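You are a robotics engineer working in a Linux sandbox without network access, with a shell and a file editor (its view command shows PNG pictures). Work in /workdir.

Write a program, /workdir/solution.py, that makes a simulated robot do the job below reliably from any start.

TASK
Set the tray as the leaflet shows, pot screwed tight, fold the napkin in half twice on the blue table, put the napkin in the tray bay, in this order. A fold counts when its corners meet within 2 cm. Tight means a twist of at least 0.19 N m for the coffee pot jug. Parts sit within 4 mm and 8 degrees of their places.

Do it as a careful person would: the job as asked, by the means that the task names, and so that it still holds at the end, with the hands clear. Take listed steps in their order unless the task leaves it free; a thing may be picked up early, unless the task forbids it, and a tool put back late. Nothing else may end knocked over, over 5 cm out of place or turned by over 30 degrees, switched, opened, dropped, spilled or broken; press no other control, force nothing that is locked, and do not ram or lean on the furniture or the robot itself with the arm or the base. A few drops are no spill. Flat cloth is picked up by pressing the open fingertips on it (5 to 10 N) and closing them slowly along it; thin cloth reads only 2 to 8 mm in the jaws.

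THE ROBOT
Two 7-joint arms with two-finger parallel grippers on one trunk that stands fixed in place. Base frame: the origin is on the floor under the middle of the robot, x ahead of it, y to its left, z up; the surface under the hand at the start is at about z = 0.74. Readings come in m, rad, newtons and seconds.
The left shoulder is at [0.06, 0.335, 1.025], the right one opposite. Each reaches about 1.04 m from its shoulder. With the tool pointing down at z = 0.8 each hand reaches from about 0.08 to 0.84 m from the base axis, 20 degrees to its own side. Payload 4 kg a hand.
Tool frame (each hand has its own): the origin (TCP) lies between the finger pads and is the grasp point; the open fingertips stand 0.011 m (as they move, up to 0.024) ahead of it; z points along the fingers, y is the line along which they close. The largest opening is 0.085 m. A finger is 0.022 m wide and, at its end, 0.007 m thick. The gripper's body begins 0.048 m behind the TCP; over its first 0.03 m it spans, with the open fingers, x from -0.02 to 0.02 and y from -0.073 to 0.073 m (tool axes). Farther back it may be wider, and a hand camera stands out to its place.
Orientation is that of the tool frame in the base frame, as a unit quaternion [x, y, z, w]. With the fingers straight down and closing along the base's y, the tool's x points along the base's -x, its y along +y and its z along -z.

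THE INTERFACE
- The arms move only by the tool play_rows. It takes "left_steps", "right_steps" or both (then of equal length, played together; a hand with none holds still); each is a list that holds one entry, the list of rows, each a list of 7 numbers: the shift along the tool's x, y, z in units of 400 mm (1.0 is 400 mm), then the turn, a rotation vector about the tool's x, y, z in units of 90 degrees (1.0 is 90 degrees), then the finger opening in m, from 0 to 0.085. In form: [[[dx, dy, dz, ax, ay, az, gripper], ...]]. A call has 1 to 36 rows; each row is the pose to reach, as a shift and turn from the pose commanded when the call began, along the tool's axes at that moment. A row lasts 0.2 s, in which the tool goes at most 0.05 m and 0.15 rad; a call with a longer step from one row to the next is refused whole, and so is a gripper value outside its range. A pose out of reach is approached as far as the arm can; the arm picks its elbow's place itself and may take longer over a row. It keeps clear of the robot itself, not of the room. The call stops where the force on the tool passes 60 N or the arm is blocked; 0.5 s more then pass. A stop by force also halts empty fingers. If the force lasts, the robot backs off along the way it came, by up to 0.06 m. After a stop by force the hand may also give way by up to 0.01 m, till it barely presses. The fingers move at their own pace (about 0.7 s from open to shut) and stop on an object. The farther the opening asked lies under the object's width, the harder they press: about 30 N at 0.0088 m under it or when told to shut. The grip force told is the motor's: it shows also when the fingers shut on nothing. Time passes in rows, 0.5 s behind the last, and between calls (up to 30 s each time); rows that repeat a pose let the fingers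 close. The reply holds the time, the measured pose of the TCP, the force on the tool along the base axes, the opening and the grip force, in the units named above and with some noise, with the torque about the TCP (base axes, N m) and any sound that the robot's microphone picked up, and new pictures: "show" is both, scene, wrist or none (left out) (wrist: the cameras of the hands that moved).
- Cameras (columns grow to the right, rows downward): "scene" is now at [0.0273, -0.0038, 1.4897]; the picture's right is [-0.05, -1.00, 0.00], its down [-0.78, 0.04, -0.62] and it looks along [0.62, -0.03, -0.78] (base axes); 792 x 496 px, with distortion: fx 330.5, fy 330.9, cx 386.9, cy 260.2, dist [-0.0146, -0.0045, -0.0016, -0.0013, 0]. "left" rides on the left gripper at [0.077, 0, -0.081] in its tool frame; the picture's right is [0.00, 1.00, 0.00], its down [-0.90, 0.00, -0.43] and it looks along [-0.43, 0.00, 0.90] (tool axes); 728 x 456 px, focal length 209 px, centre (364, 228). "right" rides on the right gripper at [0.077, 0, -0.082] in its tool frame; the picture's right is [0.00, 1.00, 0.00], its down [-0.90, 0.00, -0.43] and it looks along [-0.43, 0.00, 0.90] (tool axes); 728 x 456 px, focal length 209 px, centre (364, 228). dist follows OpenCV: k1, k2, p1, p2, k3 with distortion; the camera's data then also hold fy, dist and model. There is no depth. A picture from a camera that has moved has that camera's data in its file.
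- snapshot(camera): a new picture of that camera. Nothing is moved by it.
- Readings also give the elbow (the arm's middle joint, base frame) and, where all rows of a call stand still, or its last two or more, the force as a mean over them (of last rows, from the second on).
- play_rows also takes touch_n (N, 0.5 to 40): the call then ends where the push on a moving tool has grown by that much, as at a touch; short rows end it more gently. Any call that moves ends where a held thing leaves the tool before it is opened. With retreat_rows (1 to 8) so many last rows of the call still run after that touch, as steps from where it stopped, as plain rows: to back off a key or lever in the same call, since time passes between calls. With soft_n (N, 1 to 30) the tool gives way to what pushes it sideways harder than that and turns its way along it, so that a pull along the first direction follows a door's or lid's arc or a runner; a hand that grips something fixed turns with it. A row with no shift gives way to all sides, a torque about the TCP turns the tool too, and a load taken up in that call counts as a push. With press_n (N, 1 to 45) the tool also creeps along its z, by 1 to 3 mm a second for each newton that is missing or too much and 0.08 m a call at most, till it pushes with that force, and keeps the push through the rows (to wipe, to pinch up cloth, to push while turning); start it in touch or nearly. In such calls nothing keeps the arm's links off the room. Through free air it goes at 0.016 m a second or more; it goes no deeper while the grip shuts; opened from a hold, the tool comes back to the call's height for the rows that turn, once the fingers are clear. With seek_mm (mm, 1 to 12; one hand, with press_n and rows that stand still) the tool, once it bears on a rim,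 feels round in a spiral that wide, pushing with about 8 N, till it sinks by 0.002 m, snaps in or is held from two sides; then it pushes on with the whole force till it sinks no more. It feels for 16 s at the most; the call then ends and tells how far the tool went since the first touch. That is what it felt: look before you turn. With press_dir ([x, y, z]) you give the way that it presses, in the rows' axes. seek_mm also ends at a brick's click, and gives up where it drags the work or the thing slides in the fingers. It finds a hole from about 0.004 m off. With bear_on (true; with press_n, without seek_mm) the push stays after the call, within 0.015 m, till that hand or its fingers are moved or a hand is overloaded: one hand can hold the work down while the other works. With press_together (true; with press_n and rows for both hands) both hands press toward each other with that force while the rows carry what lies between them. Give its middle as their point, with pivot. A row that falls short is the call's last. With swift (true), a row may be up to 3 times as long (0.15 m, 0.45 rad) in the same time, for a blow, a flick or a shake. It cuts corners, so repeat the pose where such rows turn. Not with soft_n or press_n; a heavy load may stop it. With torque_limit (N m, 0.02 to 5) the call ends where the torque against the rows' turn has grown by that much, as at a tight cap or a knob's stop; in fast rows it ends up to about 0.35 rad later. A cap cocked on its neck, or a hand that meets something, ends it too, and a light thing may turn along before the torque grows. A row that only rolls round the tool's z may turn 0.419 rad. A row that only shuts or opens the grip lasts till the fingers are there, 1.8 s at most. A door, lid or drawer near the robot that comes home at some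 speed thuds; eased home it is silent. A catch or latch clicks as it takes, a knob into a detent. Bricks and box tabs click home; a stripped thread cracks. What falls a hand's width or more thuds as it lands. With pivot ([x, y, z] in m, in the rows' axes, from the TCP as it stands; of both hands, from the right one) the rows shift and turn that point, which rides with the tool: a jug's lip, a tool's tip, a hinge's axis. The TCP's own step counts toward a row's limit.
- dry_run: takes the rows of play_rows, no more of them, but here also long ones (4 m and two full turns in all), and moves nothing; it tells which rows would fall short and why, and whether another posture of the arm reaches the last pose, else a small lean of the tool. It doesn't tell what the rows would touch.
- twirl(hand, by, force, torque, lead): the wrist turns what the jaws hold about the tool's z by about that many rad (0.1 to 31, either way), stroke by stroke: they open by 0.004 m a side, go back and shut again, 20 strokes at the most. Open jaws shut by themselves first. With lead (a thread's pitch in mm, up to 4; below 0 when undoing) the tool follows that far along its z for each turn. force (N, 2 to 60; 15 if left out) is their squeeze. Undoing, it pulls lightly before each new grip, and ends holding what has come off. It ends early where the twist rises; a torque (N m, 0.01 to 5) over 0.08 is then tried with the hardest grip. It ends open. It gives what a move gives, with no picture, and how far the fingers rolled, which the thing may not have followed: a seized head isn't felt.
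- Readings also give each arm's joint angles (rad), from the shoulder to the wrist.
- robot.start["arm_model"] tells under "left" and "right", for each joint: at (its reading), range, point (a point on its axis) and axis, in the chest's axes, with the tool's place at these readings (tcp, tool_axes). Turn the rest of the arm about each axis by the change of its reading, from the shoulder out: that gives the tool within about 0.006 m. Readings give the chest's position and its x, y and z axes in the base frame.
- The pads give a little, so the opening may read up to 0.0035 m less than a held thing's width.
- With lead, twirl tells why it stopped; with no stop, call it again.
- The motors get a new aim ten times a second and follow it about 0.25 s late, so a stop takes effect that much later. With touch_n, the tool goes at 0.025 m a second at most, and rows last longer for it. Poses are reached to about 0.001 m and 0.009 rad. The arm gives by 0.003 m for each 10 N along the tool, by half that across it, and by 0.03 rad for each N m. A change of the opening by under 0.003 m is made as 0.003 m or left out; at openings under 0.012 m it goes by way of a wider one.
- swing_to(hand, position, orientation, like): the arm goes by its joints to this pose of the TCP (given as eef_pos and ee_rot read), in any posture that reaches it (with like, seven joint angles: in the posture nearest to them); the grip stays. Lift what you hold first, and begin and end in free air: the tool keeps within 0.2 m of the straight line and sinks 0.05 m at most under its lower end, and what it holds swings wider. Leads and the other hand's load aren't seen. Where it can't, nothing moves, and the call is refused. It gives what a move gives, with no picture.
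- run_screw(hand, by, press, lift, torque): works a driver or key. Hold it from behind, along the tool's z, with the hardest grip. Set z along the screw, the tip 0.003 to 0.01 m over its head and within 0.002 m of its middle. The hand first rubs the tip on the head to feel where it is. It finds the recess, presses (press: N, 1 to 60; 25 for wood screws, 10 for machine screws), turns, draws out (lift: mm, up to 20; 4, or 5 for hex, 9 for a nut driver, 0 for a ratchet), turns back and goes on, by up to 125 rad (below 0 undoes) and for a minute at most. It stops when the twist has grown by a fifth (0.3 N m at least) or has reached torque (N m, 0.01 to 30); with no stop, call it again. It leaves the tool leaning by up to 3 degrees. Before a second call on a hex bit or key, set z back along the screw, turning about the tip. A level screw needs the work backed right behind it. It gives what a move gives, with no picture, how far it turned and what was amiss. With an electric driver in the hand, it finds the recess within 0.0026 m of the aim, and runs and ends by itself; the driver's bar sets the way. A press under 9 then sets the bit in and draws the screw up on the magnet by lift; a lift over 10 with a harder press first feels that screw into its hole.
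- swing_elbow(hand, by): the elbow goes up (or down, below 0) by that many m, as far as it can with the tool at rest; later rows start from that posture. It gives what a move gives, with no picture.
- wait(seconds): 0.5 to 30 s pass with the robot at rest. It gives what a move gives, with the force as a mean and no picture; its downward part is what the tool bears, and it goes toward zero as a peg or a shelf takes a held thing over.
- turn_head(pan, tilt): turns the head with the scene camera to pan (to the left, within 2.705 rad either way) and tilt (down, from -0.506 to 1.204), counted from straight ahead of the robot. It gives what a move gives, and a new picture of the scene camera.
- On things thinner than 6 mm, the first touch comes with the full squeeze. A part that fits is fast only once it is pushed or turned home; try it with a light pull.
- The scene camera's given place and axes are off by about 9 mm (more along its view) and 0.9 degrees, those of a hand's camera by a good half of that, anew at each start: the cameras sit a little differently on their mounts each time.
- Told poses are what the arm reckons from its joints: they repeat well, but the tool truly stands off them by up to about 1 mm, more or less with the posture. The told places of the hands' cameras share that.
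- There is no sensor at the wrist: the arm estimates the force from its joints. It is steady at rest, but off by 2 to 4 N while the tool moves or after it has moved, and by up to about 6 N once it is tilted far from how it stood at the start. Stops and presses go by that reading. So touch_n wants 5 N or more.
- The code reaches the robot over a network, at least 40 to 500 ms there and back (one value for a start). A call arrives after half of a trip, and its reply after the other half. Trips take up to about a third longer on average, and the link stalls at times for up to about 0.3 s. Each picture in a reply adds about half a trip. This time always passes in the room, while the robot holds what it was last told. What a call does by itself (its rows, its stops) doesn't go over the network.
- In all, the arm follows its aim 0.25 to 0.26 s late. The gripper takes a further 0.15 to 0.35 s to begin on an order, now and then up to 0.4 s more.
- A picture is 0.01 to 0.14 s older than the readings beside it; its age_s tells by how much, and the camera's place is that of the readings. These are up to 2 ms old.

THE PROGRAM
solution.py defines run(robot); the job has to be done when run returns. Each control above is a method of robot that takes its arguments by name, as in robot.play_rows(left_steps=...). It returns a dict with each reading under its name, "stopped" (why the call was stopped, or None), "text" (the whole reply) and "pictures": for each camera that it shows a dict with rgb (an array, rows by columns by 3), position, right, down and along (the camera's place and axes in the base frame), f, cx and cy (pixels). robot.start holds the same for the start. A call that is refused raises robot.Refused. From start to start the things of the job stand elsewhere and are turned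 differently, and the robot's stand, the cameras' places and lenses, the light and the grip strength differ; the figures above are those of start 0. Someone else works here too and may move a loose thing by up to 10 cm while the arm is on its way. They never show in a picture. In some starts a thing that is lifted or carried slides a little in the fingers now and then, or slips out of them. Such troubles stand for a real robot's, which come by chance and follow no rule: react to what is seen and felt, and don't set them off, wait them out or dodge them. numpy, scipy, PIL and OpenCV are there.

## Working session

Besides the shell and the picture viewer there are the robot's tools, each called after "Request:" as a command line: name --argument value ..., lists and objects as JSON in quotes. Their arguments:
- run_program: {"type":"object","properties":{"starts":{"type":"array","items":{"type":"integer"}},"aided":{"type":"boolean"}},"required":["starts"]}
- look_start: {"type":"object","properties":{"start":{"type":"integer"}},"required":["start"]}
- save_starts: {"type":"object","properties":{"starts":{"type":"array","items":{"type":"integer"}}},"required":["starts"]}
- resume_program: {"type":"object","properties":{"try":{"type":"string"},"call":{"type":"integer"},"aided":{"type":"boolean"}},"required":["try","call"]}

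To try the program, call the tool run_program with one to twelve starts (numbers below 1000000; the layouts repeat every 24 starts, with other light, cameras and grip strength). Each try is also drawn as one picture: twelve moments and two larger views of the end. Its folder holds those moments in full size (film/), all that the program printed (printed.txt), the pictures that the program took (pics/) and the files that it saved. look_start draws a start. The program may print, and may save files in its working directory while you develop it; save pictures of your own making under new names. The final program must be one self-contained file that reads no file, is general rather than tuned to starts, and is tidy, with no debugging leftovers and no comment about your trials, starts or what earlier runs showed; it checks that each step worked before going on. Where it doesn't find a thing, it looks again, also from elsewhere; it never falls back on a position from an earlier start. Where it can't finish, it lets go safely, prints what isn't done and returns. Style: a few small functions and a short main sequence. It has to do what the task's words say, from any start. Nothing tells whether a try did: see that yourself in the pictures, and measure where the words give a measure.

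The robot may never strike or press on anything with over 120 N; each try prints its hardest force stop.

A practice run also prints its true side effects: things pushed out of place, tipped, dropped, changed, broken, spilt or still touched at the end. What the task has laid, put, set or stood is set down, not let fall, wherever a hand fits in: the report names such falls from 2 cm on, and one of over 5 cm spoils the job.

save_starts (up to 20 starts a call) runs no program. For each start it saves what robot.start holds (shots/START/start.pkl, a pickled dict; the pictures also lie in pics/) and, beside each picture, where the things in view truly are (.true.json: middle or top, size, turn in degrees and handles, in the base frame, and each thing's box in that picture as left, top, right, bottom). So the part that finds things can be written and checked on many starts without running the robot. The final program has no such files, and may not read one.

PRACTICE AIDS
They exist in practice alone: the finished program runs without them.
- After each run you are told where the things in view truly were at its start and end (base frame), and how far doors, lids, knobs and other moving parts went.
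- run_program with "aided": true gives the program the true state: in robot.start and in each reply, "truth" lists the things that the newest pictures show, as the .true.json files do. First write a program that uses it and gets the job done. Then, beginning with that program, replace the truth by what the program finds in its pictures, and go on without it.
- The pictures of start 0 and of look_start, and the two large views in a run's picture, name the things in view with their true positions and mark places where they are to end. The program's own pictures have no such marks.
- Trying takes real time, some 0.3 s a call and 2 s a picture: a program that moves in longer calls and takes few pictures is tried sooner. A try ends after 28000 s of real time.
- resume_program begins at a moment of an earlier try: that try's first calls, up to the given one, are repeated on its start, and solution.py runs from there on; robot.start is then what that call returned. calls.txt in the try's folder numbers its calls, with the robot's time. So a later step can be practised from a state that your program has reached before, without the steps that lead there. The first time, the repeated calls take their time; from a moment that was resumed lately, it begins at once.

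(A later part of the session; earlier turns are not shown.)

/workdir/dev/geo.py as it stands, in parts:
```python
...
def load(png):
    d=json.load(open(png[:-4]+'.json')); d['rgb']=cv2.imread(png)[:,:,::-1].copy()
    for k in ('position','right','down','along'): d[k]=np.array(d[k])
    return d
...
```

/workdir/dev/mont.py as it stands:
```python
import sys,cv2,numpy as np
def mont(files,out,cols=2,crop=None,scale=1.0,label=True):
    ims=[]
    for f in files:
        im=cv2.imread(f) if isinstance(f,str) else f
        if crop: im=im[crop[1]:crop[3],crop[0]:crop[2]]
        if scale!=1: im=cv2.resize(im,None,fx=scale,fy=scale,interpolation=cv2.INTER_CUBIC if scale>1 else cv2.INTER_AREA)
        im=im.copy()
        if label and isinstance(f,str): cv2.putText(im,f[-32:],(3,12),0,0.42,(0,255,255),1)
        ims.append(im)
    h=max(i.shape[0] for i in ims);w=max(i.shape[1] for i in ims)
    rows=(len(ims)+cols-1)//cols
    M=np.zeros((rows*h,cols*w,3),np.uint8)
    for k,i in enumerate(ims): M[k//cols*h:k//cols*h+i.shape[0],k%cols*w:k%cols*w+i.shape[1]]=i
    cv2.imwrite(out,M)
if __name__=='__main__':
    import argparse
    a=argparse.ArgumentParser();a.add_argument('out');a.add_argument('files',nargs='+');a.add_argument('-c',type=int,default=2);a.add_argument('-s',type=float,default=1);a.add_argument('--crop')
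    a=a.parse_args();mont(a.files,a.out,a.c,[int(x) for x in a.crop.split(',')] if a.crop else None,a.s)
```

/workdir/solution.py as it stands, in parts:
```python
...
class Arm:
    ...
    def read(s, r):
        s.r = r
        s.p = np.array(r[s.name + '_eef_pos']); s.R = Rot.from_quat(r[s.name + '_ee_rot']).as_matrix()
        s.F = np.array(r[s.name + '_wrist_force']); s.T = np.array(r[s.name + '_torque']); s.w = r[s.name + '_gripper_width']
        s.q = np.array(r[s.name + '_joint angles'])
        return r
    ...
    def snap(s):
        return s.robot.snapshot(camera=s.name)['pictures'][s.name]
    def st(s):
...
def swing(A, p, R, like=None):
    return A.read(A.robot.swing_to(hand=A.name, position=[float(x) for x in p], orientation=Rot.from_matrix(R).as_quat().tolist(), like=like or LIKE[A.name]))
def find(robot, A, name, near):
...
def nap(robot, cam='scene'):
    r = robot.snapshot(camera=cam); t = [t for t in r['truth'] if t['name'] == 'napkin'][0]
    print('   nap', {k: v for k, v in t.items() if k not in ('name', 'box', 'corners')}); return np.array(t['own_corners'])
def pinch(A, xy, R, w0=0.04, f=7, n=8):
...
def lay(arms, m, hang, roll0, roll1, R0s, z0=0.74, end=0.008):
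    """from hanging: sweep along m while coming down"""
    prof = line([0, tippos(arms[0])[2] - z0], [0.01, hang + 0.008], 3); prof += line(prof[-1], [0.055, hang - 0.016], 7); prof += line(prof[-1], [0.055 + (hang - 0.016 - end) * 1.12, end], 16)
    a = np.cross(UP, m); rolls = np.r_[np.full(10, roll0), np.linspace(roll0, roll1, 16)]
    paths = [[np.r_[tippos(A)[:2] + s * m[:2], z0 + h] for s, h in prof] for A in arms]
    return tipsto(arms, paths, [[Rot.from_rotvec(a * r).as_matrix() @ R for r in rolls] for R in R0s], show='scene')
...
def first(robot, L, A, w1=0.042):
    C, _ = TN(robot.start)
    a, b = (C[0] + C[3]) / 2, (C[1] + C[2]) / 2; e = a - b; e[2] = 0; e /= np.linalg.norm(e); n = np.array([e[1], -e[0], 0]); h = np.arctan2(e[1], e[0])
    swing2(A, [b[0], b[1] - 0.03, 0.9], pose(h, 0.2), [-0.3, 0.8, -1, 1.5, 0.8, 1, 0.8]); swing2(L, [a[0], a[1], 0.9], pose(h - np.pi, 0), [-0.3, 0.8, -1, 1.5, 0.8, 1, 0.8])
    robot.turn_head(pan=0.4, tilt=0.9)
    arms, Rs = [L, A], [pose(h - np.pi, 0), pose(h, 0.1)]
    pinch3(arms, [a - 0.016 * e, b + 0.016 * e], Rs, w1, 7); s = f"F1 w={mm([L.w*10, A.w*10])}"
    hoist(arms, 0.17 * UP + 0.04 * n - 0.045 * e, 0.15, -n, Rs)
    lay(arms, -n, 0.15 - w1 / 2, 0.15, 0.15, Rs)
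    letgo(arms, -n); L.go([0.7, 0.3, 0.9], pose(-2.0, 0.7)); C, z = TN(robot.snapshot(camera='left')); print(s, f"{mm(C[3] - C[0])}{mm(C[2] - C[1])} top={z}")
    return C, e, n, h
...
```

```bash
cd /workdir; cat > dev/k0.py <<'EOF'
import numpy as np, cv2
from scipy.spatial.transform import Rotation as Rot
UP = np.array([0, 0, 1.0]); X = np.array([1.0, 0, 0]); Y = np.array([0, 1.0, 0]); TZ = 0.74
def unit(v): return np.array(v, float) / np.linalg.norm(v)
def flat(v): return np.array([v[0], v[1], 0.0])
def rot(v): return Rot.from_rotvec(v).as_matrix()
def hd(a): return np.array([np.cos(a), np.sin(a), 0.0])
def frame(cam, lean=(0, 0, 0)):
    """fingers down, camera toward cam; then the fingers are tipped toward lean by its length"""
    x = unit(flat(cam)); return rot(np.cross(lean, UP)) @ np.column_stack([x, np.cross(-UP, x), -UP])
def tip(w): return 0.024 - (0.057 - np.sqrt(0.057**2 - max(w/2 - 0.0063, 0)**2))
def line(a, b, n): return [np.array(a, float) + (np.array(b, float) - a) * k / n for k in range(1, n + 1)]
def mm(x): return '[' + ' '.join(str(int(round(v * 1e3))) for v in np.ravel(x)) + ']'
def TN(r):
    t = [t for t in r['truth'] if t['name'] == 'napkin'][0]; return np.array(t['own_corners']), t['top_z']
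def spread(C): return int(round(1e3 * max(np.linalg.norm(a - b) for a in C for b in C)))
def rep(C, e): return f"S={spread(C)} a{mm((C - C.mean(0)) @ e)} b{mm((C - C.mean(0)) @ np.cross(UP, e))}"
class Arm:
    def __init__(s, robot, name):
        s.robot, s.name, s.grip = robot, name, 0.085; s.side = 1 if name == 'left' else -1
        s.shoulder = np.array([0.06, 0.335 * s.side, 1.025]); s.read(robot.start); s.grip = min(s.w, 0.085) if s.w > 0.012 else 0.0
    def read(s, r):
        s.r = r; s.p = np.array(r[s.name + '_eef_pos']); s.R = Rot.from_quat(r[s.name + '_ee_rot']).as_matrix()
        s.F = np.array(r[s.name + '_wrist_force']); s.T = np.array(r[s.name + '_torque']); s.w = r[s.name + '_gripper_width']; s.q = np.array(r[s.name + '_joint angles'])
        return r
    @property
    def t(s): return s.p + s.R[:, 2] * tip(s.w)
    def rows(s, tips, Rs=None, grips=None):
        Rs = [s.R] * len(tips) if Rs is None else [Rs] * len(tips) if np.ndim(Rs) == 2 else Rs
        grips = [s.grip] * len(tips) if grips is None else grips; out = []
        for t, R, g in zip(tips, Rs, grips):
            p = t - R[:, 2] * tip(g); d = np.linalg.norm(p - 0.31 * R[:, 2] - s.shoulder)
            if d > 0.732: print('REACH', s.name, mm(p), mm(d))
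            out.append([*map(float, s.R.T @ (p - s.p) / 0.4), *map(float, Rot.from_matrix(s.R.T @ R).as_rotvec() / (np.pi / 2)), float(g)])
        s.grip = grips[-1]; return out
    def snap(s): return s.robot.snapshot(camera=s.name)
def play(arms, rows, **kw):
    r = arms[0].robot.play_rows(**{A.name + '_steps': [x] for A, x in zip(arms, rows)}, **kw)
    for A in arms: A.read(r)
    if r['stopped'] and 'touch_n' not in kw: print('STOP', r['stopped'])
    return r
def move(arms, tips, Rs=None, grip=None, step=0.04, turn=0.12, **kw):
    Rs = Rs or [A.R for A in arms]; rv = [Rot.from_matrix(R @ A.R.T).as_rotvec() for A, R in zip(arms, Rs)]
    n = int(max(max(np.linalg.norm(t - A.t) / step, np.linalg.norm(v) / turn) for A, t, v in zip(arms, tips, rv))) + 1
    return play(arms, [A.rows(line(A.t, t, n), [rot(v * k / n) @ A.R for k in range(1, n + 1)], None if grip is None else [grip] * n) for A, t, v in zip(arms, tips, rv)], **kw)
def go(A, t, R=None, **kw): return move([A], [np.array(t, float)], None if R is None else [R], **kw)
def swing(A, t, R, q7):
    for k in range(4):
        try: return A.read(A.robot.swing_to(hand=A.name, position=[float(x) for x in t - R[:, 2] * tip(A.w) + 0.02 * k * UP], orientation=Rot.from_matrix(R).as_quat().tolist(), like=[-0.3, 0.8, -1, 1.5, 0.8, 1, q7]))
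        except A.robot.Refused: go(A, A.t + 0.02 * UP, rot(0.3 * A.side * UP) @ A.R)
def pinch(arms, pts, Rs, w0, f, z=0.742, shift=0.0, end=0.0, step=0.0032, **kw):
    ps = [flat(p) + (z + 0.011 * abs(R[2, 0])) * UP for p, R in zip(pts, Rs)]
    move(arms, [p + 0.035 * UP for p in ps], Rs, grip=w0)
    play(arms, [A.rows(line(A.t, p + 0.003 * UP, 3) + [p + 0.001 * UP, p], R) for A, p, R in zip(arms, ps, Rs)])
    n = int((w0 - 0.012) / step); ws = [w0] * 3 + [w0 - (w0 - 0.012) * k / n for k in range(1, n + 1)] + [end] * 2
    for A in arms: A.grip = end
    return play(arms, [[[0, shift * (w0 - w) / 2 / 0.4, 0, 0, 0, 0, w] for w in ws]] * len(arms), press_n=f, **kw)
def hoist(arms, off, rv=(0, 0, 0), n=10, **kw):
    return play(arms, [A.rows([A.t + off * np.array([(k / n) ** 2, (k / n) ** 2, k / n]) for k in range(1, n + 1)], [rot(np.array(rv) * k / n) @ A.R for k in range(1, n + 1)]) for A in arms], **kw)
def lay(arms, m, hang, roll, z0=TZ, end=0.008, **kw):
    """from hanging: sweep along m while coming down"""
    h = arms[0].t[2] - z0; prof = line([0, h], [0.01, min(h, hang + 0.008)], 2); prof += line(prof[-1], [0.055, hang - 0.016], 5); prof += line(prof[-1], [0.055 + (hang - 0.016 - end) * 1.12, end], 12)
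    a = np.cross(UP, m); rolls = np.r_[np.zeros(7), np.linspace(0, roll, 12)]
    return play(arms, [A.rows([flat(A.t) + s * m + (z0 + h) * UP for s, h in prof], [rot(a * r) @ A.R for r in rolls]) for A in arms], **kw)
def letgo(arms, w=0.024, up=0.06, **kw):
    return play(arms, [A.rows([A.t] * 4 + line(A.t, A.t - 0.035 * A.R[:, 2], 3) + line(A.t - 0.035 * A.R[:, 2], A.t - 0.035 * A.R[:, 2] + up * UP, 2), None, [0.012, 0.018] + [w] * 7) for A in arms], **kw)
def fold1(robot, L, A, spine, w1=0.042, m=-1):
    C, _ = TN(robot.start)
    a, b = (C[0] + C[3]) / 2, (C[1] + C[2]) / 2; e = unit(flat(a - b)); n = np.cross(e, UP) * m
    Rs = [frame(-e), frame(e, 0.1 * e)]; arms = [L, A]
    swing(A, flat(b) - 0.03 * Y + 0.88 * UP, Rs[1], 0.8); swing(L, flat(a) + 0.88 * UP, Rs[0], 0.8)
    robot.turn_head(pan=0.3, tilt=0.95)
    pinch(arms, [a - 0.016 * e, b + 0.016 * e], Rs, w1, 7); s = f"F1 w={mm([L.w*10, A.w*10])}"
    hoist(arms, 0.17 * UP + flat(spine - 0.173 * n - (a + b) / 2), 0.15 * np.cross(UP, n))
    lay(arms, n, 0.15 - w1 / 2, 0)
    C, z = TN(letgo(arms, show='scene')); print(s, f"{mm(C[3] - C[0])}{mm(C[2] - C[1])} top={z}")
    return C, e, n
def yellow(pic, z):
    im = pic['rgb'].astype(float); m = ((im[..., 0] - im[..., 2] > 0.12 * im[..., 0]) & (im[..., 1] > 0.68 * im[..., 0]) & (im[..., 0] > 110)).astype(np.uint8)
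    v, u = np.nonzero(cv2.morphologyEx(m, cv2.MORPH_OPEN, np.ones((3, 3))))
    d = np.array(pic['along']) + np.outer((u - pic['cx']) / pic['f'], pic['right']) + np.outer((v - pic['cy']) / pic['f'], pic['down'])
    o = np.array(pic['position']); return o + d * ((z - o[2]) / d[:, 2:])
def dice(robot): return np.random.default_rng(int(robot.start['pictures']['scene']['f'] * 1000))
EOF
cat > dev/k1.py <<'EOF'
def run(robot):
    L, A = Arm(robot, 'left'), Arm(robot, 'right'); g = dice(robot); arms = [L, A]
    w2, f2, end, T = 0.042, float(g.choice([6, 9])), float(g.choice([0.0, 0.006])), str(g.choice(['mid', 'corner']))
    C, e, n = fold1(robot, L, A, np.array([0.455, 0.18, 0]))       # n: from the free edge to the spine
    c = C.mean(0); Rs = [frame(-n, 0.15 * n), frame(n, -0.15 * n)]
    move(arms, [L.t, A.t], Rs)
    D, z = TN(pinch(arms, [c + 0.02 * n, c + 0.128 * n], Rs, w2, f2, z=0.7445, end=end, show='scene')); s = f"F2 f={f2} end={end} w={mm([L.w*10, A.w*10])} legs={mm((D - L.p) @ e)}"
    D, z = TN(hoist(arms, 0.135 * UP + 0.06 * e, show='scene')); s += f" w={mm([L.w*10, A.w*10])} hz={mm(D[:, 2] - 0.74)} Sh={spread(D)}"
    lay(arms, -e, 0.15 - w2 / 2, 0.25, end=0.012); tA, tL, RA = A.t, L.t, A.R
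    letgo(arms); go(L, [0.62, 0.33, 0.88], frame([-0.3, -1, 0], [-0.2, -0.6, 0])); C, z = TN(L.snap()); print(s, rep(C, e), z)
    if spread(C) > 50: return
    if T == 'mid':
        go(A, (tA + tL) / 2 + 0.04 * UP, frame(n), grip=0.04); go(A, (tA + tL) / 2 - 0.003 * UP); play([A], [A.rows([A.t] * 4, None, [0.03, 0.02, 0.012, end])]); s = f"T {T} w={A.w*1e3:.1f}"
        D, z = TN(hoist([A], 0.17 * UP + 0.17 * e, show='scene')); hang = 0.13
    else:
        go(A, tA + 0.04 * UP, frame(n, -0.4 * n), grip=0.04); go(A, tA - 0.001 * UP); play([A], [A.rows([A.t] * 4, None, [0.03, 0.02, 0.012, end])]); s = f"T {T} w={A.w*1e3:.1f}"
        D, z = TN(hoist([A], 0.22 * UP + 0.19 * e - 0.02 * n, 0.5 * np.cross(n, UP), show='scene')); hang = 0.185
    s += f" w={A.w*1e3:.1f} hz={mm(D[:, 2] - 0.74)} Sh={spread(D)}"; L.snap()
    lay([A], -e, hang, 0.4, end=0.012); letgo([A]); C, z = TN(L.snap()); print(s, rep(C, e), z)
EOF
cat dev/k0.py dev/k1.py > solution.py; python -c "import ast;ast.parse(open('solution.py').read())"; python -c "print([19+24*k for k in range(29,41)])"
```

```text
[715, 739, 763, 787, 811, 835, 859, 883, 907, 931, 955, 979]
```

Request:
run_program --starts '[715,739,763,787,811,835]' --aided true

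```text
start 715: the program ran to its end; ended at 71 s after 18 calls; force stops 0; side effects: none; picture: runs/024_start715/film.png
truly, at the start (base frame, m): coffee pot boiler middle [0.836, -0.073, 0.772], turned -102.0 degrees; coffee funnel middle [0.496, -0.315, 0.779], turned -97.0 degrees; filter gasket middle [0.487, -0.384, 0.762], turned -97.0 degrees; coffee pot lid middle [0.714, -0.078, 0.757], turned -68.0 degrees; demitasse middle [0.477, -0.476, 0.762], turned 150.0 degrees; demitasse middle [0.616, -0.626, 0.762], turned 51.0 degrees; blue sugar bowl middle [0.471, -0.034, 0.758], turned -80.0 degrees; sugar bowl lid middle [0.579, -0.07, 0.755], turned -172.0 degrees; coffee pot jug middle [0.487, -0.141, 0.775], turned 89.0 degrees; napkin middle [0.606, 0.219, 0.74], its own corners [[0.447, 0.374, 0.741], [0.452, 0.071, 0.741], [0.755, 0.07, 0.741], [0.751, 0.372, 0.742]], 100% lying open; blue table top [0.765, -0.1, 0.74], turned -90.0 degrees; tray bay top [0.67, -0.432, 0.745], turned -90.0 degrees; funnel rest middle [0.491, -0.35, 0.759], turned -97.0 degrees; coffee tray middle [0.67, -0.35, 0.75], turned -90.0 degrees
truly, at the end (base frame, m): coffee pot boiler middle [0.836, -0.073, 0.772], turned -102.0 degrees; coffee funnel middle [0.496, -0.315, 0.779], turned -97.0 degrees; filter gasket middle [0.487, -0.384, 0.762], turned -97.0 degrees; coffee pot lid middle [0.714, -0.078, 0.757], turned -68.0 degrees; demitasse middle [0.477, -0.476, 0.762], turned 150.0 degrees; demitasse middle [0.616, -0.626, 0.762], turned 51.0 degrees; blue sugar bowl middle [0.471, -0.034, 0.758], turned -80.0 degrees; sugar bowl lid middle [0.579, -0.07, 0.755], turned -172.0 degrees; coffee pot jug middle [0.487, -0.141, 0.775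], turned 89.0 degrees; napkin middle [0.521, 0.189, 0.746], its own corners [[0.58, 0.326, 0.741], [0.589, 0.059, 0.741], [0.621, 0.085, 0.741], [0.582, 0.315, 0.743]], 46% lying open; blue table top [0.765, -0.1, 0.74], turned -90.0 degrees; tray bay top [0.67, -0.432, 0.745], turned -90.0 degrees; funnel rest middle [0.491, -0.35, 0.759], turned -97.0 degrees; coffee tray middle [0.67, -0.35, 0.75], turned -90.0 degrees
F1 w=[31 39] [0 -6 2][2 -6 0] top=0.755
STOP stopped in row 6 (right hand): the held thing left the tool; the commanded pose is now the measured one
F2 f=6.0 end=0.006 w=[66 74] legs=[135 -133 -136 127] w=[55 55] hz=[1 1 1 3] Sh=267 S=267 a[130 -137 -112 119] b[11 6 -26 9] 0.779

start 739: the program ran to its end; ended at 92 s after 26 calls; force stops 0; side effects: none; picture: runs/024_start739/film.png
truly, at the start (base frame, m): coffee pot boiler middle [0.836, -0.073, 0.772], turned -102.0 degrees; coffee funnel middle [0.496, -0.315, 0.779], turned -97.0 degrees; filter gasket middle [0.487, -0.384, 0.762], turned -97.0 degrees; coffee pot lid middle [0.714, -0.078, 0.757], turned -68.0 degrees; demitasse middle [0.477, -0.476, 0.762], turned 150.0 degrees; demitasse middle [0.616, -0.626, 0.762], turned 51.0 degrees; blue sugar bowl middle [0.471, -0.034, 0.758], turned -80.0 degrees; sugar bowl lid middle [0.579, -0.07, 0.755], turned -172.0 degrees; coffee pot jug middle [0.487, -0.141, 0.775], turned 89.0 degrees; napkin middle [0.606, 0.219, 0.74], its own corners [[0.447, 0.374, 0.741], [0.452, 0.071, 0.741], [0.755, 0.07, 0.741], [0.751, 0.372, 0.742]], 100% lying open; blue table top [0.765, -0.1, 0.74], turned -90.0 degrees; tray bay top [0.67, -0.432, 0.745], turned -90.0 degrees; funnel rest middle [0.491, -0.35, 0.759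], turned -97.0 degrees; coffee tray middle [0.67, -0.35, 0.75], turned -90.0 degrees
truly, at the end (base frame, m): coffee pot boiler middle [0.836, -0.073, 0.772], turned -102.0 degrees; coffee funnel middle [0.496, -0.315, 0.779], turned -97.0 degrees; filter gasket middle [0.487, -0.384, 0.762], turned -97.0 degrees; coffee pot lid middle [0.714, -0.078, 0.757], turned -68.0 degrees; demitasse middle [0.477, -0.476, 0.762], turned 150.0 degrees; demitasse middle [0.616, -0.626, 0.762], turned 51.0 degrees; blue sugar bowl middle [0.471, -0.034, 0.758], turned -80.0 degrees; sugar bowl lid middle [0.579, -0.07, 0.755], turned -172.0 degrees; coffee pot jug middle [0.487, -0.141, 0.775], turned 89.0 degrees; napkin middle [0.52, 0.119, 0.75], its own corners [[0.544, 0.237, 0.741], [0.546, 0.222, 0.741], [0.596, 0.173, 0.741], [0.584, 0.166, 0.75]], 29% lying open; blue table top [0.765, -0.1, 0.74], turned -90.0 degrees; tray bay top [0.67, -0.432, 0.745], turned -90.0 degrees; funnel rest middle [0.491, -0.35, 0.759], turned -97.0 degrees; coffee tray middle [0.67, -0.35, 0.75], turned -90.0 degrees
F1 w=[29 29] [-2 -5 2][3 -4 0] top=0.756
F2 f=6.0 end=0.0 w=[29 29] legs=[135 -144 -138 129] w=[19 29] hz=[1 1 1 1] Sh=65 S=47 a[22 -11 -11 0] b[13 11 -18 -6] 0.772
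REACH right [518 212 927] [744]
REACH right [518 245 944] [773]
REACH right [517 203 912] [732]
T mid w=1.9 w=1.9 hz=[1 1 13 29] Sh=35 S=82 a[38 23 -27 -34] b[23 21 -28 -16] 0.779

start 763: the program ran to its end; ended at 73 s after 18 calls; force stops 0; side effects: none; picture: runs/024_start763/film.png
truly, at the start (base frame, m): coffee pot boiler middle [0.836, -0.073, 0.772], turned -102.0 degrees; coffee funnel middle [0.496, -0.315, 0.779], turned -97.0 degrees; filter gasket middle [0.487, -0.384, 0.762], turned -97.0 degrees; coffee pot lid middle [0.714, -0.078, 0.757], turned -68.0 degrees; demitasse middle [0.477, -0.476, 0.762], turned 150.0 degrees; demitasse middle [0.616, -0.626, 0.762], turned 51.0 degrees; blue sugar bowl middle [0.471, -0.034, 0.758], turned -80.0 degrees; sugar bowl lid middle [0.579, -0.07, 0.755], turned -172.0 degrees; coffee pot jug middle [0.487, -0.141, 0.775], turned 89.0 degrees; napkin middle [0.606, 0.219, 0.74], its own corners [[0.447, 0.374, 0.741], [0.452, 0.071, 0.741], [0.755, 0.07, 0.741], [0.751, 0.372, 0.742]], 100% lying open; blue table top [0.765, -0.1, 0.74], turned -90.0 degrees; tray bay top [0.67, -0.432, 0.745], turned -90.0 degrees; funnel rest middle [0.491, -0.35, 0.759], turned -97.0 degrees; coffee tray middle [0.67, -0.35, 0.75], turned -90.0 degrees
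truly, at the end (base frame, m): coffee pot boiler middle [0.836, -0.073, 0.772], turned -102.0 degrees; coffee funnel middle [0.496, -0.315, 0.779], turned -97.0 degrees; filter gasket middle [0.487, -0.384, 0.762], turned -97.0 degrees; coffee pot lid middle [0.714, -0.078, 0.757], turned -68.0 degrees; demitasse middle [0.477, -0.476, 0.762], turned 150.0 degrees; demitasse middle [0.616, -0.626, 0.762], turned 51.0 degrees; blue sugar bowl middle [0.471, -0.034, 0.758], turned -80.0 degrees; sugar bowl lid middle [0.579, -0.07, 0.755], turned -172.0 degrees; coffee pot jug middle [0.487, -0.141, 0.775], turned 89.0 degrees; napkin middle [0.504, 0.141, 0.747], its own corners [[0.533, 0.259, 0.741], [0.53, 0.167, 0.741], [0.568, 0.208, 0.741], [0.589, 0.213, 0.742]], 31% lying open; blue table top [0.765, -0.1, 0.74], turned -90.0 degrees; tray bay top [0.67, -0.432, 0.745], turned -90.0 degrees; funnel rest middle [0.491, -0.35, 0.759], turned -97.0 degrees
F1 w=[25 25] [-2 -5 2][2 -5 0] top=0.756
F2 f=9.0 end=0.0 w=[29 44] legs=[140 -130 -132 133] w=[25 21] hz=[1 1 1 1] Sh=117 S=92 a[48 -44 -4 1] b[21 26 -13 -34] 0.772

start 787: the program ran to its end; ended at 86 s after 26 calls; force stops 0; side effects: none; picture: runs/024_start787/film.png
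truly, at the start (base frame, m): coffee pot boiler middle [0.836, -0.073, 0.772], turned -102.0 degrees; coffee funnel middle [0.496, -0.315, 0.779], turned -97.0 degrees; filter gasket middle [0.487, -0.384, 0.762], turned -97.0 degrees; coffee pot lid middle [0.714, -0.078, 0.757], turned -68.0 degrees; demitasse middle [0.477, -0.476, 0.762], turned 150.0 degrees; demitasse middle [0.616, -0.626, 0.762], turned 51.0 degrees; blue sugar bowl middle [0.471, -0.034, 0.758], turned -80.0 degrees; sugar bowl lid middle [0.579, -0.07, 0.755], turned -172.0 degrees; coffee pot jug middle [0.487, -0.141, 0.775], turned 89.0 degrees; napkin middle [0.606, 0.219, 0.74], its own corners [[0.447, 0.374, 0.741], [0.452, 0.071, 0.741], [0.755, 0.07, 0.741], [0.751, 0.372, 0.742]], 100% lying open; blue table top [0.765, -0.1, 0.74], turned -90.0 degrees; tray bay top [0.67, -0.432, 0.745], turned -90.0 degrees; funnel rest middle [0.491, -0.35, 0.759], turned -97.0 degrees; coffee tray middle [0.67, -0.35, 0.75], turned -90.0 degrees
truly, at the end (base frame, m): coffee pot boiler middle [0.836, -0.073, 0.772], turned -102.0 degrees; coffee funnel middle [0.496, -0.315, 0.779], turned -97.0 degrees; filter gasket middle [0.487, -0.384, 0.762], turned -97.0 degrees; coffee pot lid middle [0.714, -0.078, 0.757], turned -68.0 degrees; demitasse middle [0.477, -0.476, 0.762], turned 150.0 degrees; demitasse middle [0.616, -0.626, 0.762], turned 51.0 degrees; blue sugar bowl middle [0.471, -0.034, 0.758], turned -80.0 degrees; sugar bowl lid middle [0.579, -0.07, 0.755], turned -172.0 degrees; coffee pot jug middle [0.487, -0.141, 0.775], turned 89.0 degrees; napkin middle [0.51, 0.184, 0.753], its own corners [[0.592, 0.185, 0.741], [0.577, 0.187, 0.741], [0.585, 0.183, 0.741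], [0.59, 0.168, 0.742]], 18% lying open; blue table top [0.765, -0.1, 0.74], turned -90.0 degrees; tray bay top [0.67, -0.432, 0.745], turned -90.0 degrees; funnel rest middle [0.491, -0.35, 0.759], turned -97.0 degrees; coffee tray middle [0.67, -0.35, 0.75], turned -90.0 degrees
F1 w=[24 36] [-3 -4 2][7 -3 0] top=0.755
F2 f=9.0 end=0.006 w=[40 60] legs=[137 -134 -137 133] w=[36 40] hz=[1 1 1 4] Sh=58 S=18 a[4 1 -5 0] b[-7 11 1 -6] 0.762
REACH right [516 212 926] [742]
REACH right [516 244 943] [771]
T mid w=3.6 w=6.4 hz=[1 1 1 2] Sh=23 S=23 a[4 6 2 -13] b[-6 9 1 -4] 0.796

start 811: the program ran to its end; ended at 70 s after 18 calls; force stops 0; side effects: none; picture: runs/024_start811/film.png
truly, at the start (base frame, m): coffee pot boiler middle [0.836, -0.073, 0.772], turned -102.0 degrees; coffee funnel middle [0.496, -0.315, 0.779], turned -97.0 degrees; filter gasket middle [0.487, -0.384, 0.762], turned -97.0 degrees; coffee pot lid middle [0.714, -0.078, 0.757], turned -68.0 degrees; demitasse middle [0.477, -0.476, 0.762], turned 150.0 degrees; demitasse middle [0.616, -0.626, 0.762], turned 51.0 degrees; blue sugar bowl middle [0.471, -0.034, 0.758], turned -80.0 degrees; sugar bowl lid middle [0.579, -0.07, 0.755], turned -172.0 degrees; coffee pot jug middle [0.487, -0.141, 0.775], turned 89.0 degrees; napkin middle [0.606, 0.219, 0.74], its own corners [[0.447, 0.374, 0.741], [0.452, 0.071, 0.741], [0.755, 0.07, 0.741], [0.751, 0.372, 0.742]], 100% lying open; blue table top [0.765, -0.1, 0.74], turned -90.0 degrees; tray bay top [0.67, -0.432, 0.745], turned -90.0 degrees; funnel rest middle [0.491, -0.35, 0.759], turned -97.0 degrees; coffee tray middle [0.67, -0.35, 0.75], turned -90.0 degrees
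truly, at the end (base frame, m): coffee pot boiler middle [0.836, -0.073, 0.772], turned -102.0 degrees; coffee funnel middle [0.496, -0.315, 0.779], turned -97.0 degrees; filter gasket middle [0.487, -0.384, 0.762], turned -97.0 degrees; coffee pot lid middle [0.714, -0.078, 0.757], turned -68.0 degrees; demitasse middle [0.477, -0.476, 0.762], turned 150.0 degrees; demitasse middle [0.616, -0.626, 0.762], turned 51.0 degrees; blue sugar bowl middle [0.471, -0.034, 0.758], turned -80.0 degrees; sugar bowl lid middle [0.579, -0.07, 0.755], turned -172.0 degrees; coffee pot jug middle [0.487, -0.141, 0.775], turned 89.0 degrees; napkin middle [0.496, 0.147, 0.751], its own corners [[0.501, 0.267, 0.741], [0.538, 0.168, 0.741], [0.57, 0.202, 0.741], [0.587, 0.213, 0.742]], 32% lying open; blue table top [0.765, -0.1, 0.74], turned -90.0 degrees; tray bay top [0.67, -0.432, 0.745], turned -90.0 degrees; funnel rest middle [0.491, -0.35, 0.759], turned -97.0 degrees
F1 w=[25 22] [-1 -5 2][4 -5 0] top=0.757
F2 f=9.0 end=0.0 w=[22 25] legs=[135 -133 -132 129] w=[22 22] hz=[1 1 3 2] Sh=110 S=106 a[55 -44 -11 0] b[47 12 -21 -38] 0.77

start 835: the program ran to its end; ended at 76 s after 18 calls; force stops 0; side effects: none; picture: runs/024_start835/film.png
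truly, at the start (base frame, m): coffee pot boiler middle [0.836, -0.073, 0.772], turned -102.0 degrees; coffee funnel middle [0.496, -0.315, 0.779], turned -97.0 degrees; filter gasket middle [0.487, -0.384, 0.762], turned -97.0 degrees; coffee pot lid middle [0.714, -0.078, 0.757], turned -68.0 degrees; demitasse middle [0.477, -0.476, 0.762], turned 150.0 degrees; demitasse middle [0.617, -0.626, 0.762], turned 51.0 degrees; blue sugar bowl middle [0.471, -0.034, 0.758], turned -80.0 degrees; sugar bowl lid middle [0.579, -0.07, 0.755], turned -172.0 degrees; coffee pot jug middle [0.487, -0.141, 0.775], turned 89.0 degrees; napkin middle [0.606, 0.219, 0.74], its own corners [[0.447, 0.374, 0.741], [0.452, 0.072, 0.741], [0.755, 0.07, 0.741], [0.751, 0.372, 0.742]], 100% lying open; blue table top [0.765, -0.1, 0.74], turned -90.0 degrees; tray bay top [0.67, -0.432, 0.745], turned -90.0 degrees; funnel rest middle [0.491, -0.35, 0.759], turned -97.0 degrees; coffee tray middle [0.67, -0.35, 0.75], turned -90.0 degrees
truly, at the end (base frame, m): coffee pot boiler middle [0.836, -0.073, 0.772], turned -102.0 degrees; coffee funnel middle [0.496, -0.315, 0.779], turned -97.0 degrees; filter gasket middle [0.487, -0.384, 0.762], turned -97.0 degrees; coffee pot lid middle [0.714, -0.078, 0.757], turned -68.0 degrees; demitasse middle [0.477, -0.476, 0.762], turned 150.0 degrees; demitasse middle [0.617, -0.626, 0.762], turned 51.0 degrees; blue sugar bowl middle [0.471, -0.034, 0.758], turned -80.0 degrees; sugar bowl lid middle [0.579, -0.07, 0.755], turned -172.0 degrees; coffee pot jug middle [0.487, -0.141, 0.775], turned 89.0 degrees; napkin middle [0.498, 0.135, 0.751], its own corners [[0.532, 0.23, 0.741], [0.526, 0.156, 0.741], [0.617, 0.145, 0.741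], [0.574, 0.209, 0.742]], 32% lying open; blue table top [0.765, -0.1, 0.74], turned -90.0 degrees; tray bay top [0.67, -0.432, 0.745], turned -90.0 degrees; funnel rest middle [0.491, -0.35, 0.759], turned -97.0 degrees
F1 w=[22 37] [-3 -4 2][6 -3 0] top=0.755
F2 f=6.0 end=0.0 w=[41 22] legs=[149 -134 -132 136] w=[19 19] hz=[1 1 38 1] Sh=127 S=120 a[45 -28 -41 24] b[30 37 -54 -12] 0.771
```

```bash
cd /workdir
cat runs/024_start787/calls.txt | head -14 | tr '\n' ';'
cat > dev/k2.py <<'EOF'
def run(robot):
    L, A = Arm(robot, 'left'), Arm(robot, 'right')
    go(A, [0.45, -0.1, 0.95]); C, z = TN(robot.snapshot(camera='scene'))
    e = unit(flat(C[0] - C[1])); n = np.cross(UP, e); c = C.mean(0)
    for k, (p, cam, w0, f) in enumerate([(c + 0.013 * n, -n, 0.042, 7), (C[[0, 3]].mean(0) - 0.013 * e + 0.045 * n, e, 0.046, 7), (C[[1, 2]].mean(0) + 0.013 * e + 0.045 * n, -e, 0.07, 7)]):
        R = frame(cam); go(L, flat(p) + 0.80 * UP, R)
        pinch([L], [p], [R], w0, f, z=0.743, end=0.012, show='wrist'); s = f"{k} w={L.w*1e3:.1f} z={L.t[2]:.4f}"
        play([L], [L.rows([L.t] * 3, None, [0.008] * 3)], show='wrist'); s += f" w={L.w*1e3:.1f} g={L.r['left_grip_force']:.0f}"
        play([L], [L.rows(line(L.t, L.t + 0.015 * UP, 3))], show='wrist'); s += f" w={L.w*1e3:.1f} g={L.r['left_grip_force']:.0f}"
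        play([L], [L.rows([L.t] * 3, None, [0.0] * 3)], show='wrist'); s += f" w={L.w*1e3:.1f} g={L.r['left_grip_force']:.0f}"
        play([L], [L.rows(line(L.t, L.t + 0.03 * UP, 3))], show='wrist'); s += f" w={L.w*1e3:.1f} g={L.r['left_grip_force']:.0f}"
        print(s); go(L, flat(L.t) + 0.75 * UP); letgo([L], w=0.04)
EOF
cat dev/k0.py dev/k2.py > solution.py
```

```text
1 10.2 s swing_to;2 14.7 s swing_to;3 16.1 s turn_head;4 17.9 s play_rows;5 19.4 s play_rows;6 29.8 s play_rows;7 32.4 s play_rows;8 36.8 s play_rows;9 39.6 s play_rows;10 43.0 s play_rows;11 45.5 s play_rows;12 47.8 s play_rows;13 51.6 s play_rows;14 54.2 s play_rows;
```

Request:
resume_program --try "runs/024_start787" --call 9 --aided true

```text
start 787: the program crashed; ended at 90 s after 25 calls; force stops 0; side effects: none; picture: runs/025_start787/film.png
truly, at the start (base frame, m): coffee pot boiler middle [0.836, -0.073, 0.772], turned -102.0 degrees; coffee funnel middle [0.496, -0.315, 0.779], turned -97.0 degrees; filter gasket middle [0.487, -0.384, 0.762], turned -97.0 degrees; coffee pot lid middle [0.714, -0.078, 0.757], turned -68.0 degrees; demitasse middle [0.477, -0.476, 0.762], turned 150.0 degrees; demitasse middle [0.616, -0.626, 0.762], turned 51.0 degrees; blue sugar bowl middle [0.471, -0.034, 0.758], turned -80.0 degrees; sugar bowl lid middle [0.579, -0.07, 0.755], turned -172.0 degrees; coffee pot jug middle [0.487, -0.141, 0.775], turned 89.0 degrees; napkin middle [0.606, 0.219, 0.74], its own corners [[0.447, 0.374, 0.741], [0.452, 0.071, 0.741], [0.755, 0.07, 0.741], [0.751, 0.372, 0.742]], 100% lying open; blue table top [0.765, -0.1, 0.74], turned -90.0 degrees; tray bay top [0.67, -0.432, 0.745], turned -90.0 degrees; funnel rest middle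 [0.491, -0.35, 0.759], turned -97.0 degrees; coffee tray middle [0.67, -0.35, 0.75], turned -90.0 degrees
truly, at the end (base frame, m): coffee pot boiler middle [0.836, -0.073, 0.772], turned -102.0 degrees; coffee funnel middle [0.496, -0.315, 0.779], turned -97.0 degrees; filter gasket middle [0.487, -0.384, 0.762], turned -97.0 degrees; coffee pot lid middle [0.714, -0.078, 0.757], turned -68.0 degrees; demitasse middle [0.477, -0.476, 0.762], turned 150.0 degrees; demitasse middle [0.616, -0.626, 0.762], turned 51.0 degrees; blue sugar bowl middle [0.471, -0.034, 0.758], turned -80.0 degrees; sugar bowl lid middle [0.579, -0.07, 0.755], turned -172.0 degrees; coffee pot jug middle [0.487, -0.141, 0.775], turned 89.0 degrees; napkin middle [0.539, 0.185, 0.743], its own corners [[0.595, 0.333, 0.741], [0.598, 0.037, 0.741], [0.627, 0.059, 0.741], [0.622, 0.313, 0.742]], 52% lying open; blue table top [0.765, -0.1, 0.74], turned -90.0 degrees; tray bay top [0.67, -0.432, 0.745], turned -90.0 degrees; funnel rest middle [0.491, -0.35, 0.759], turned -97.0 degrees; coffee tray middle [0.67, -0.35, 0.75], turned -90.0 degrees
0 w=10.8 z=0.7423 w=6.4 g=3 w=5.2 g=0 w=2.0 g=24 w=2.0 g=24
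1 w=11.6 z=0.7420 w=6.4 g=3 w=4.8 g=0 w=2.0 g=25 w=2.0 g=25
Traceback (most recent call last):
  File "solution.py", line 90, in run
    pinch([L], [p], [R], w0, f, z=0.743, end=0.012, show='wrist'); s = f"{k} w={L.w*1e3:.1f} z={L.t[2]:.4f}"
    ~~~~~^^^^^^^^^^^^^^^^^^^^^^^^^^^^^^^^^^^^^^^^^^^^^^^^^^^^^^^^
  File "solution.py", line 54, in pinch
    play(arms, [A.rows(line(A.t, p + 0.003 * UP, 3) + [p + 0.001 * UP, p], R) for A, p, R in zip(arms, ps, Rs)])
    ~~~~^^^^^^^^^^^^^^^^^^^^^^^^^^^^^^^^^^^^^^^^^^^^^^^^^^^^^^^^^^^^^^^^^^^^^^^^^^^^^^^^^^^^^^^^^^^^^^^^^^^^^^^^
  File "solution.py", line 38, in play
    r = arms[0].robot.play_rows(**{A.name + '_steps': [x] for A, x in zip(arms, rows)}, **kw)
Refused: row 1 steps farther than a row can; nothing moved
```

```bash
cd /workdir; python dev/mont.py v/m.png $(ls runs/025_start787/pics/*_left.png | tail -10) -c 5 -s 2.2 --crop 295,175,435,305
```

```text
(no output)
```

View /workdir/v/m.png

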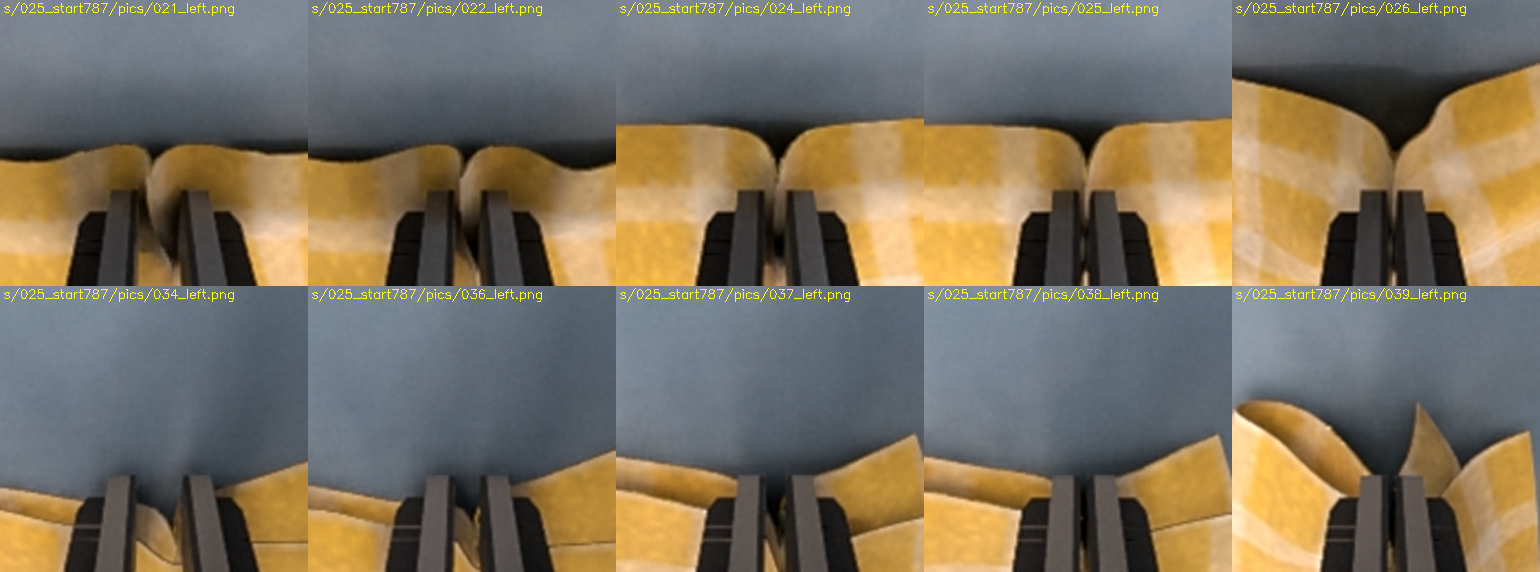

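```bash
cd /workdir
cat >> dev/k0.py <<'EOF'
def scoop(A, c, u, lean=0.8, depth=0.022, cam=1, **kw):
    """face grip on a corner c that overhangs the table's edge; u points into the cloth"""
    R = frame(cam * np.cross(UP, u), lean * u); y = R[:, 1] * np.sign(R[2, 1]); f = flat(c) + depth * u + TZ * UP
    go(A, f - 0.05 * u + 0.0425 * y + 0.02 * UP, R, grip=0.085)
    P = line(A.t, f - 0.045 * u + 0.0425 * y - 0.035 * UP, 3) + line(f - 0.045 * u + 0.0425 * y - 0.035 * UP, f + 0.0425 * y - 0.035 * UP, 3) + line(f + 0.0425 * y - 0.035 * UP, f + 0.0425 * y + 0.005 * UP, 5)
    play([A], [A.rows(P)], **kw); ws = list(np.linspace(0.075, 0.012, 8)) + [0, 0]
    return play([A], [A.rows([f + 0.005 * UP + y * w / 2 for w in [0.085] + ws[:-1]], None, ws)], **kw)
def flip(arms, ends, Rmid, Rend, h=0.11, n=20, **kw):
    rows = []
    for A, b, Rm, Re in zip(arms, ends, Rmid, Rend):
        s = np.arange(1, n + 1) / n; P = [A.t + (b - A.t) * (1 - np.cos(np.pi * k)) / 2 + h * np.sin(np.pi * k) ** 1.3 * UP for k in np.minimum(s, 1 - 1e-9)]
        v1, v2 = Rot.from_matrix(Rm @ A.R.T).as_rotvec(), Rot.from_matrix(Re @ Rm.T).as_rotvec()
        rows.append(A.rows(P, [rot(v1 * 2 * k) @ A.R if k <= 0.5 else rot(v2 * (2 * k - 1)) @ Rm for k in s]))
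    return play(arms, rows, **kw)
EOF
cat > dev/k3.py <<'EOF'
def run(robot):
    L, A = Arm(robot, 'left'), Arm(robot, 'right'); arms = [L, A]
    T = [t for t in robot.start['truth'] if t['name'] == 'blue table'][0]; xe = T['top'][0] - 0.35
    C0, _ = TN(robot.start); print(mm(C0), xe)
    C, e, n = fold1(robot, L, A, np.array([xe - 0.028 + 0.135, 0.13, 0]), m=1)
    print(mm(C)); go(A, [0.42, -0.1, 0.9]); go(L, [0.55, 0.1, 0.9]); L.snap()
EOF
python - <<'EOF'
import re
s=open('/workdir/dev/k0.py').read()
s=s.replace("""    a, b = (C[0] + C[3]) / 2, (C[1] + C[2]) / 2; e = unit(flat(a - b)); n = np.cross(e, UP) * m
""","""    C = C[np.argsort(C[:, 1])]; a, b = C[2:].mean(0), C[:2].mean(0); e = unit(flat(a - b)); n = m * X
""").replace("""    hoist(arms, 0.17 * UP + flat(spine - 0.173 * n - (a + b) / 2), 0.15 * np.cross(UP, n))
""","""    d = np.linalg.norm(L.t - A.t) / 2; yaw = np.arctan2(e[0], e[1]); hoist(arms, 0.1 * UP, n=5)
    move(arms, [spine - 0.173 * n + X_.side * d * Y + 0.912 * UP for X_ in arms], [rot(0.15 * np.cross(UP, n)) @ rot(yaw * UP) @ X_.R for X_ in arms], step=0.025); e = Y
""").replace("""print(s, f"{mm(C[3] - C[0])}{mm(C[2] - C[1])} top={z}")""","""C = C[np.argsort(C[:, 1])]; print(s, f"{mm(C[0] - C[1])}{mm(C[2] - C[3])} top={z}")""")
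open('/workdir/dev/k0.py','w').write(s)
EOF
cat dev/k0.py dev/k3.py > solution.py; python -c "
import json
for t in json.load(open('shots/5/pics/000_scene.true.json')): print(t['name'], t.get('centre') or t.get('top'))" | tr '\n' ';'
```

```text
Traceback (most recent call last):
  File "<string>", line 3, in <module>
    for t in json.load(open('shots/5/pics/000_scene.true.json')): print(t['name'], t.get('centre') or t.get('top'))
                                                                        ~^^^^^^^^
TypeError: string indices must be integers, not 'str'
```

Request:
run_program --starts '[5]' --aided true

```text
start 5: the program crashed; ended at 0 s after 0 calls; force stops 0; side effects: none; picture: runs/026_start5/film.png
truly, at the start (base frame, m): coffee pot boiler middle [0.7, -0.075, 0.772], turned -90.0 degrees; coffee funnel middle [0.425, -0.244, 0.779], turned -86.0 degrees; filter gasket middle [0.43, -0.314, 0.762], turned -86.0 degrees; coffee pot lid middle [0.603, -0.097, 0.757], turned -91.0 degrees; demitasse middle [0.455, -0.478, 0.762], turned -108.0 degrees; demitasse middle [0.472, -0.629, 0.762], turned 56.0 degrees; blue sugar bowl middle [0.847, -0.047, 0.758], turned 162.0 degrees; sugar bowl lid middle [0.548, -0.012, 0.755], turned -84.0 degrees; coffee pot jug middle [0.41, -0.106, 0.775], turned 100.0 degrees; napkin middle [0.571, 0.205, 0.74], its own corners [[0.374, 0.306, 0.741], [0.467, 0.019, 0.741], [0.758, 0.108, 0.741], [0.664, 0.395, 0.742]], 100% lying open; tray bay top [0.62, -0.432, 0.745], turned -90.0 degrees; funnel rest middle [0.427, -0.279, 0.759], turned -86.0 degrees; coffee tray middle [0.62, -0.35, 0.75], turned -90.0 degrees; coffee tray leaflet middle [0.889, -0.34, 0.873], turned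 -96.0 degrees
truly, at the end (base frame, m): coffee pot boiler middle [0.7, -0.075, 0.772], turned -90.0 degrees; coffee funnel middle [0.425, -0.244, 0.779], turned -86.0 degrees; filter gasket middle [0.43, -0.314, 0.762], turned -86.0 degrees; coffee pot lid middle [0.603, -0.097, 0.757], turned -91.0 degrees; demitasse middle [0.455, -0.478, 0.762], turned -108.0 degrees; demitasse middle [0.472, -0.629, 0.762], turned 56.0 degrees; blue sugar bowl middle [0.847, -0.047, 0.758], turned 162.0 degrees; sugar bowl lid middle [0.548, -0.012, 0.755], turned -84.0 degrees; coffee pot jug middle [0.41, -0.106, 0.775], turned 100.0 degrees; napkin middle [0.571, 0.205, 0.74], its own corners [[0.374, 0.306, 0.741], [0.467, 0.019, 0.741], [0.758, 0.108, 0.741], [0.664, 0.395, 0.742]], 100% lying open; tray bay top [0.62, -0.432, 0.745], turned -90.0 degrees; funnel rest middle [0.427, -0.279, 0.759], turned -86.0 degrees; coffee tray middle [0.62, -0.35, 0.75], turned -90.0 degrees; coffee tray leaflet middle [0.889, -0.34, 0.873], turned -96.0 degrees
Traceback (most recent call last):
  File "solution.py", line 101, in run
    T = [t for t in robot.start['truth'] if t['name'] == 'blue table'][0]; xe = T['top'][0] - 0.35
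        ~~~~~~~~~~~~~~~~~~~~~~~~~~~~~~~~~~~~~~~~~~~~~~~~~~~~~~~~~~~~~~^^^
IndexError: list index out of range
```

```bash
cd /workdir; cat > dev/k3.py <<'EOF'
def run(robot):
    L, A = Arm(robot, 'left'), Arm(robot, 'right'); arms = [L, A]
    xe = [t for t in robot.start['truth'] if t['name'] == 'coffee tray'][0]['centre'][0] - 0.255
    C, e, n = fold1(robot, L, A, np.array([xe - 0.028 + 0.135, 0.17, 0]), m=1)
    print(mm(C), xe); go(A, [0.42, -0.1, 0.9]); go(L, [0.5, 0.12, 0.92]); L.snap()
EOF
cat dev/k0.py dev/k3.py > solution.py
```

```text
(no output)
```

Request:
run_program --starts '[5]' --aided true

```text
start 5: the program ran to its end; ended at 40 s after 13 calls; force stops 0; side effects: none; picture: runs/027_start5/film.png
truly, at the start (base frame, m): coffee pot boiler middle [0.7, -0.075, 0.772], turned -90.0 degrees; coffee funnel middle [0.425, -0.244, 0.779], turned -86.0 degrees; filter gasket middle [0.43, -0.314, 0.762], turned -86.0 degrees; coffee pot lid middle [0.603, -0.097, 0.757], turned -91.0 degrees; demitasse middle [0.455, -0.478, 0.762], turned -108.0 degrees; demitasse middle [0.472, -0.629, 0.762], turned 56.0 degrees; blue sugar bowl middle [0.847, -0.047, 0.758], turned 162.0 degrees; sugar bowl lid middle [0.548, -0.012, 0.755], turned -84.0 degrees; coffee pot jug middle [0.41, -0.106, 0.775], turned 100.0 degrees; napkin middle [0.571, 0.205, 0.74], its own corners [[0.374, 0.306, 0.741], [0.467, 0.019, 0.741], [0.758, 0.108, 0.741], [0.664, 0.395, 0.742]], 100% lying open; tray bay top [0.62, -0.432, 0.745], turned -90.0 degrees; funnel rest middle [0.427, -0.279, 0.759], turned -86.0 degrees; coffee tray middle [0.62, -0.35, 0.75], turned -90.0 degrees; coffee tray leaflet middle [0.889, -0.34, 0.873],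 turned -96.0 degrees
truly, at the end (base frame, m): coffee pot boiler middle [0.7, -0.075, 0.772], turned -90.0 degrees; coffee funnel middle [0.425, -0.244, 0.779], turned -86.0 degrees; filter gasket middle [0.43, -0.314, 0.762], turned -86.0 degrees; coffee pot lid middle [0.603, -0.097, 0.757], turned -91.0 degrees; demitasse middle [0.455, -0.478, 0.762], turned -108.0 degrees; demitasse middle [0.472, -0.629, 0.762], turned 56.0 degrees; blue sugar bowl middle [0.847, -0.047, 0.758], turned 162.0 degrees; sugar bowl lid middle [0.548, -0.012, 0.755], turned -84.0 degrees; coffee pot jug middle [0.41, -0.106, 0.775], turned 100.0 degrees; napkin middle [0.41, 0.166, 0.741], its own corners [[0.337, 0.324, 0.74], [0.336, 0.021, 0.739], [0.34, 0.016, 0.734], [0.342, 0.318, 0.739]], 52% lying open; blue table top [0.715, -0.1, 0.74], turned -90.0 degrees; tray bay top [0.62, -0.432, 0.745], turned -90.0 degrees; funnel rest middle [0.427, -0.279, 0.759], turned -86.0 degrees; coffee tray middle [0.62, -0.35, 0.75], turned -90.0 degrees
F1 w=[28 36] [4 -5 -5][5 -6 -1] top=0.754
[340 16 734 336 21 739 342 318 739 337 324 740] 0.365
```

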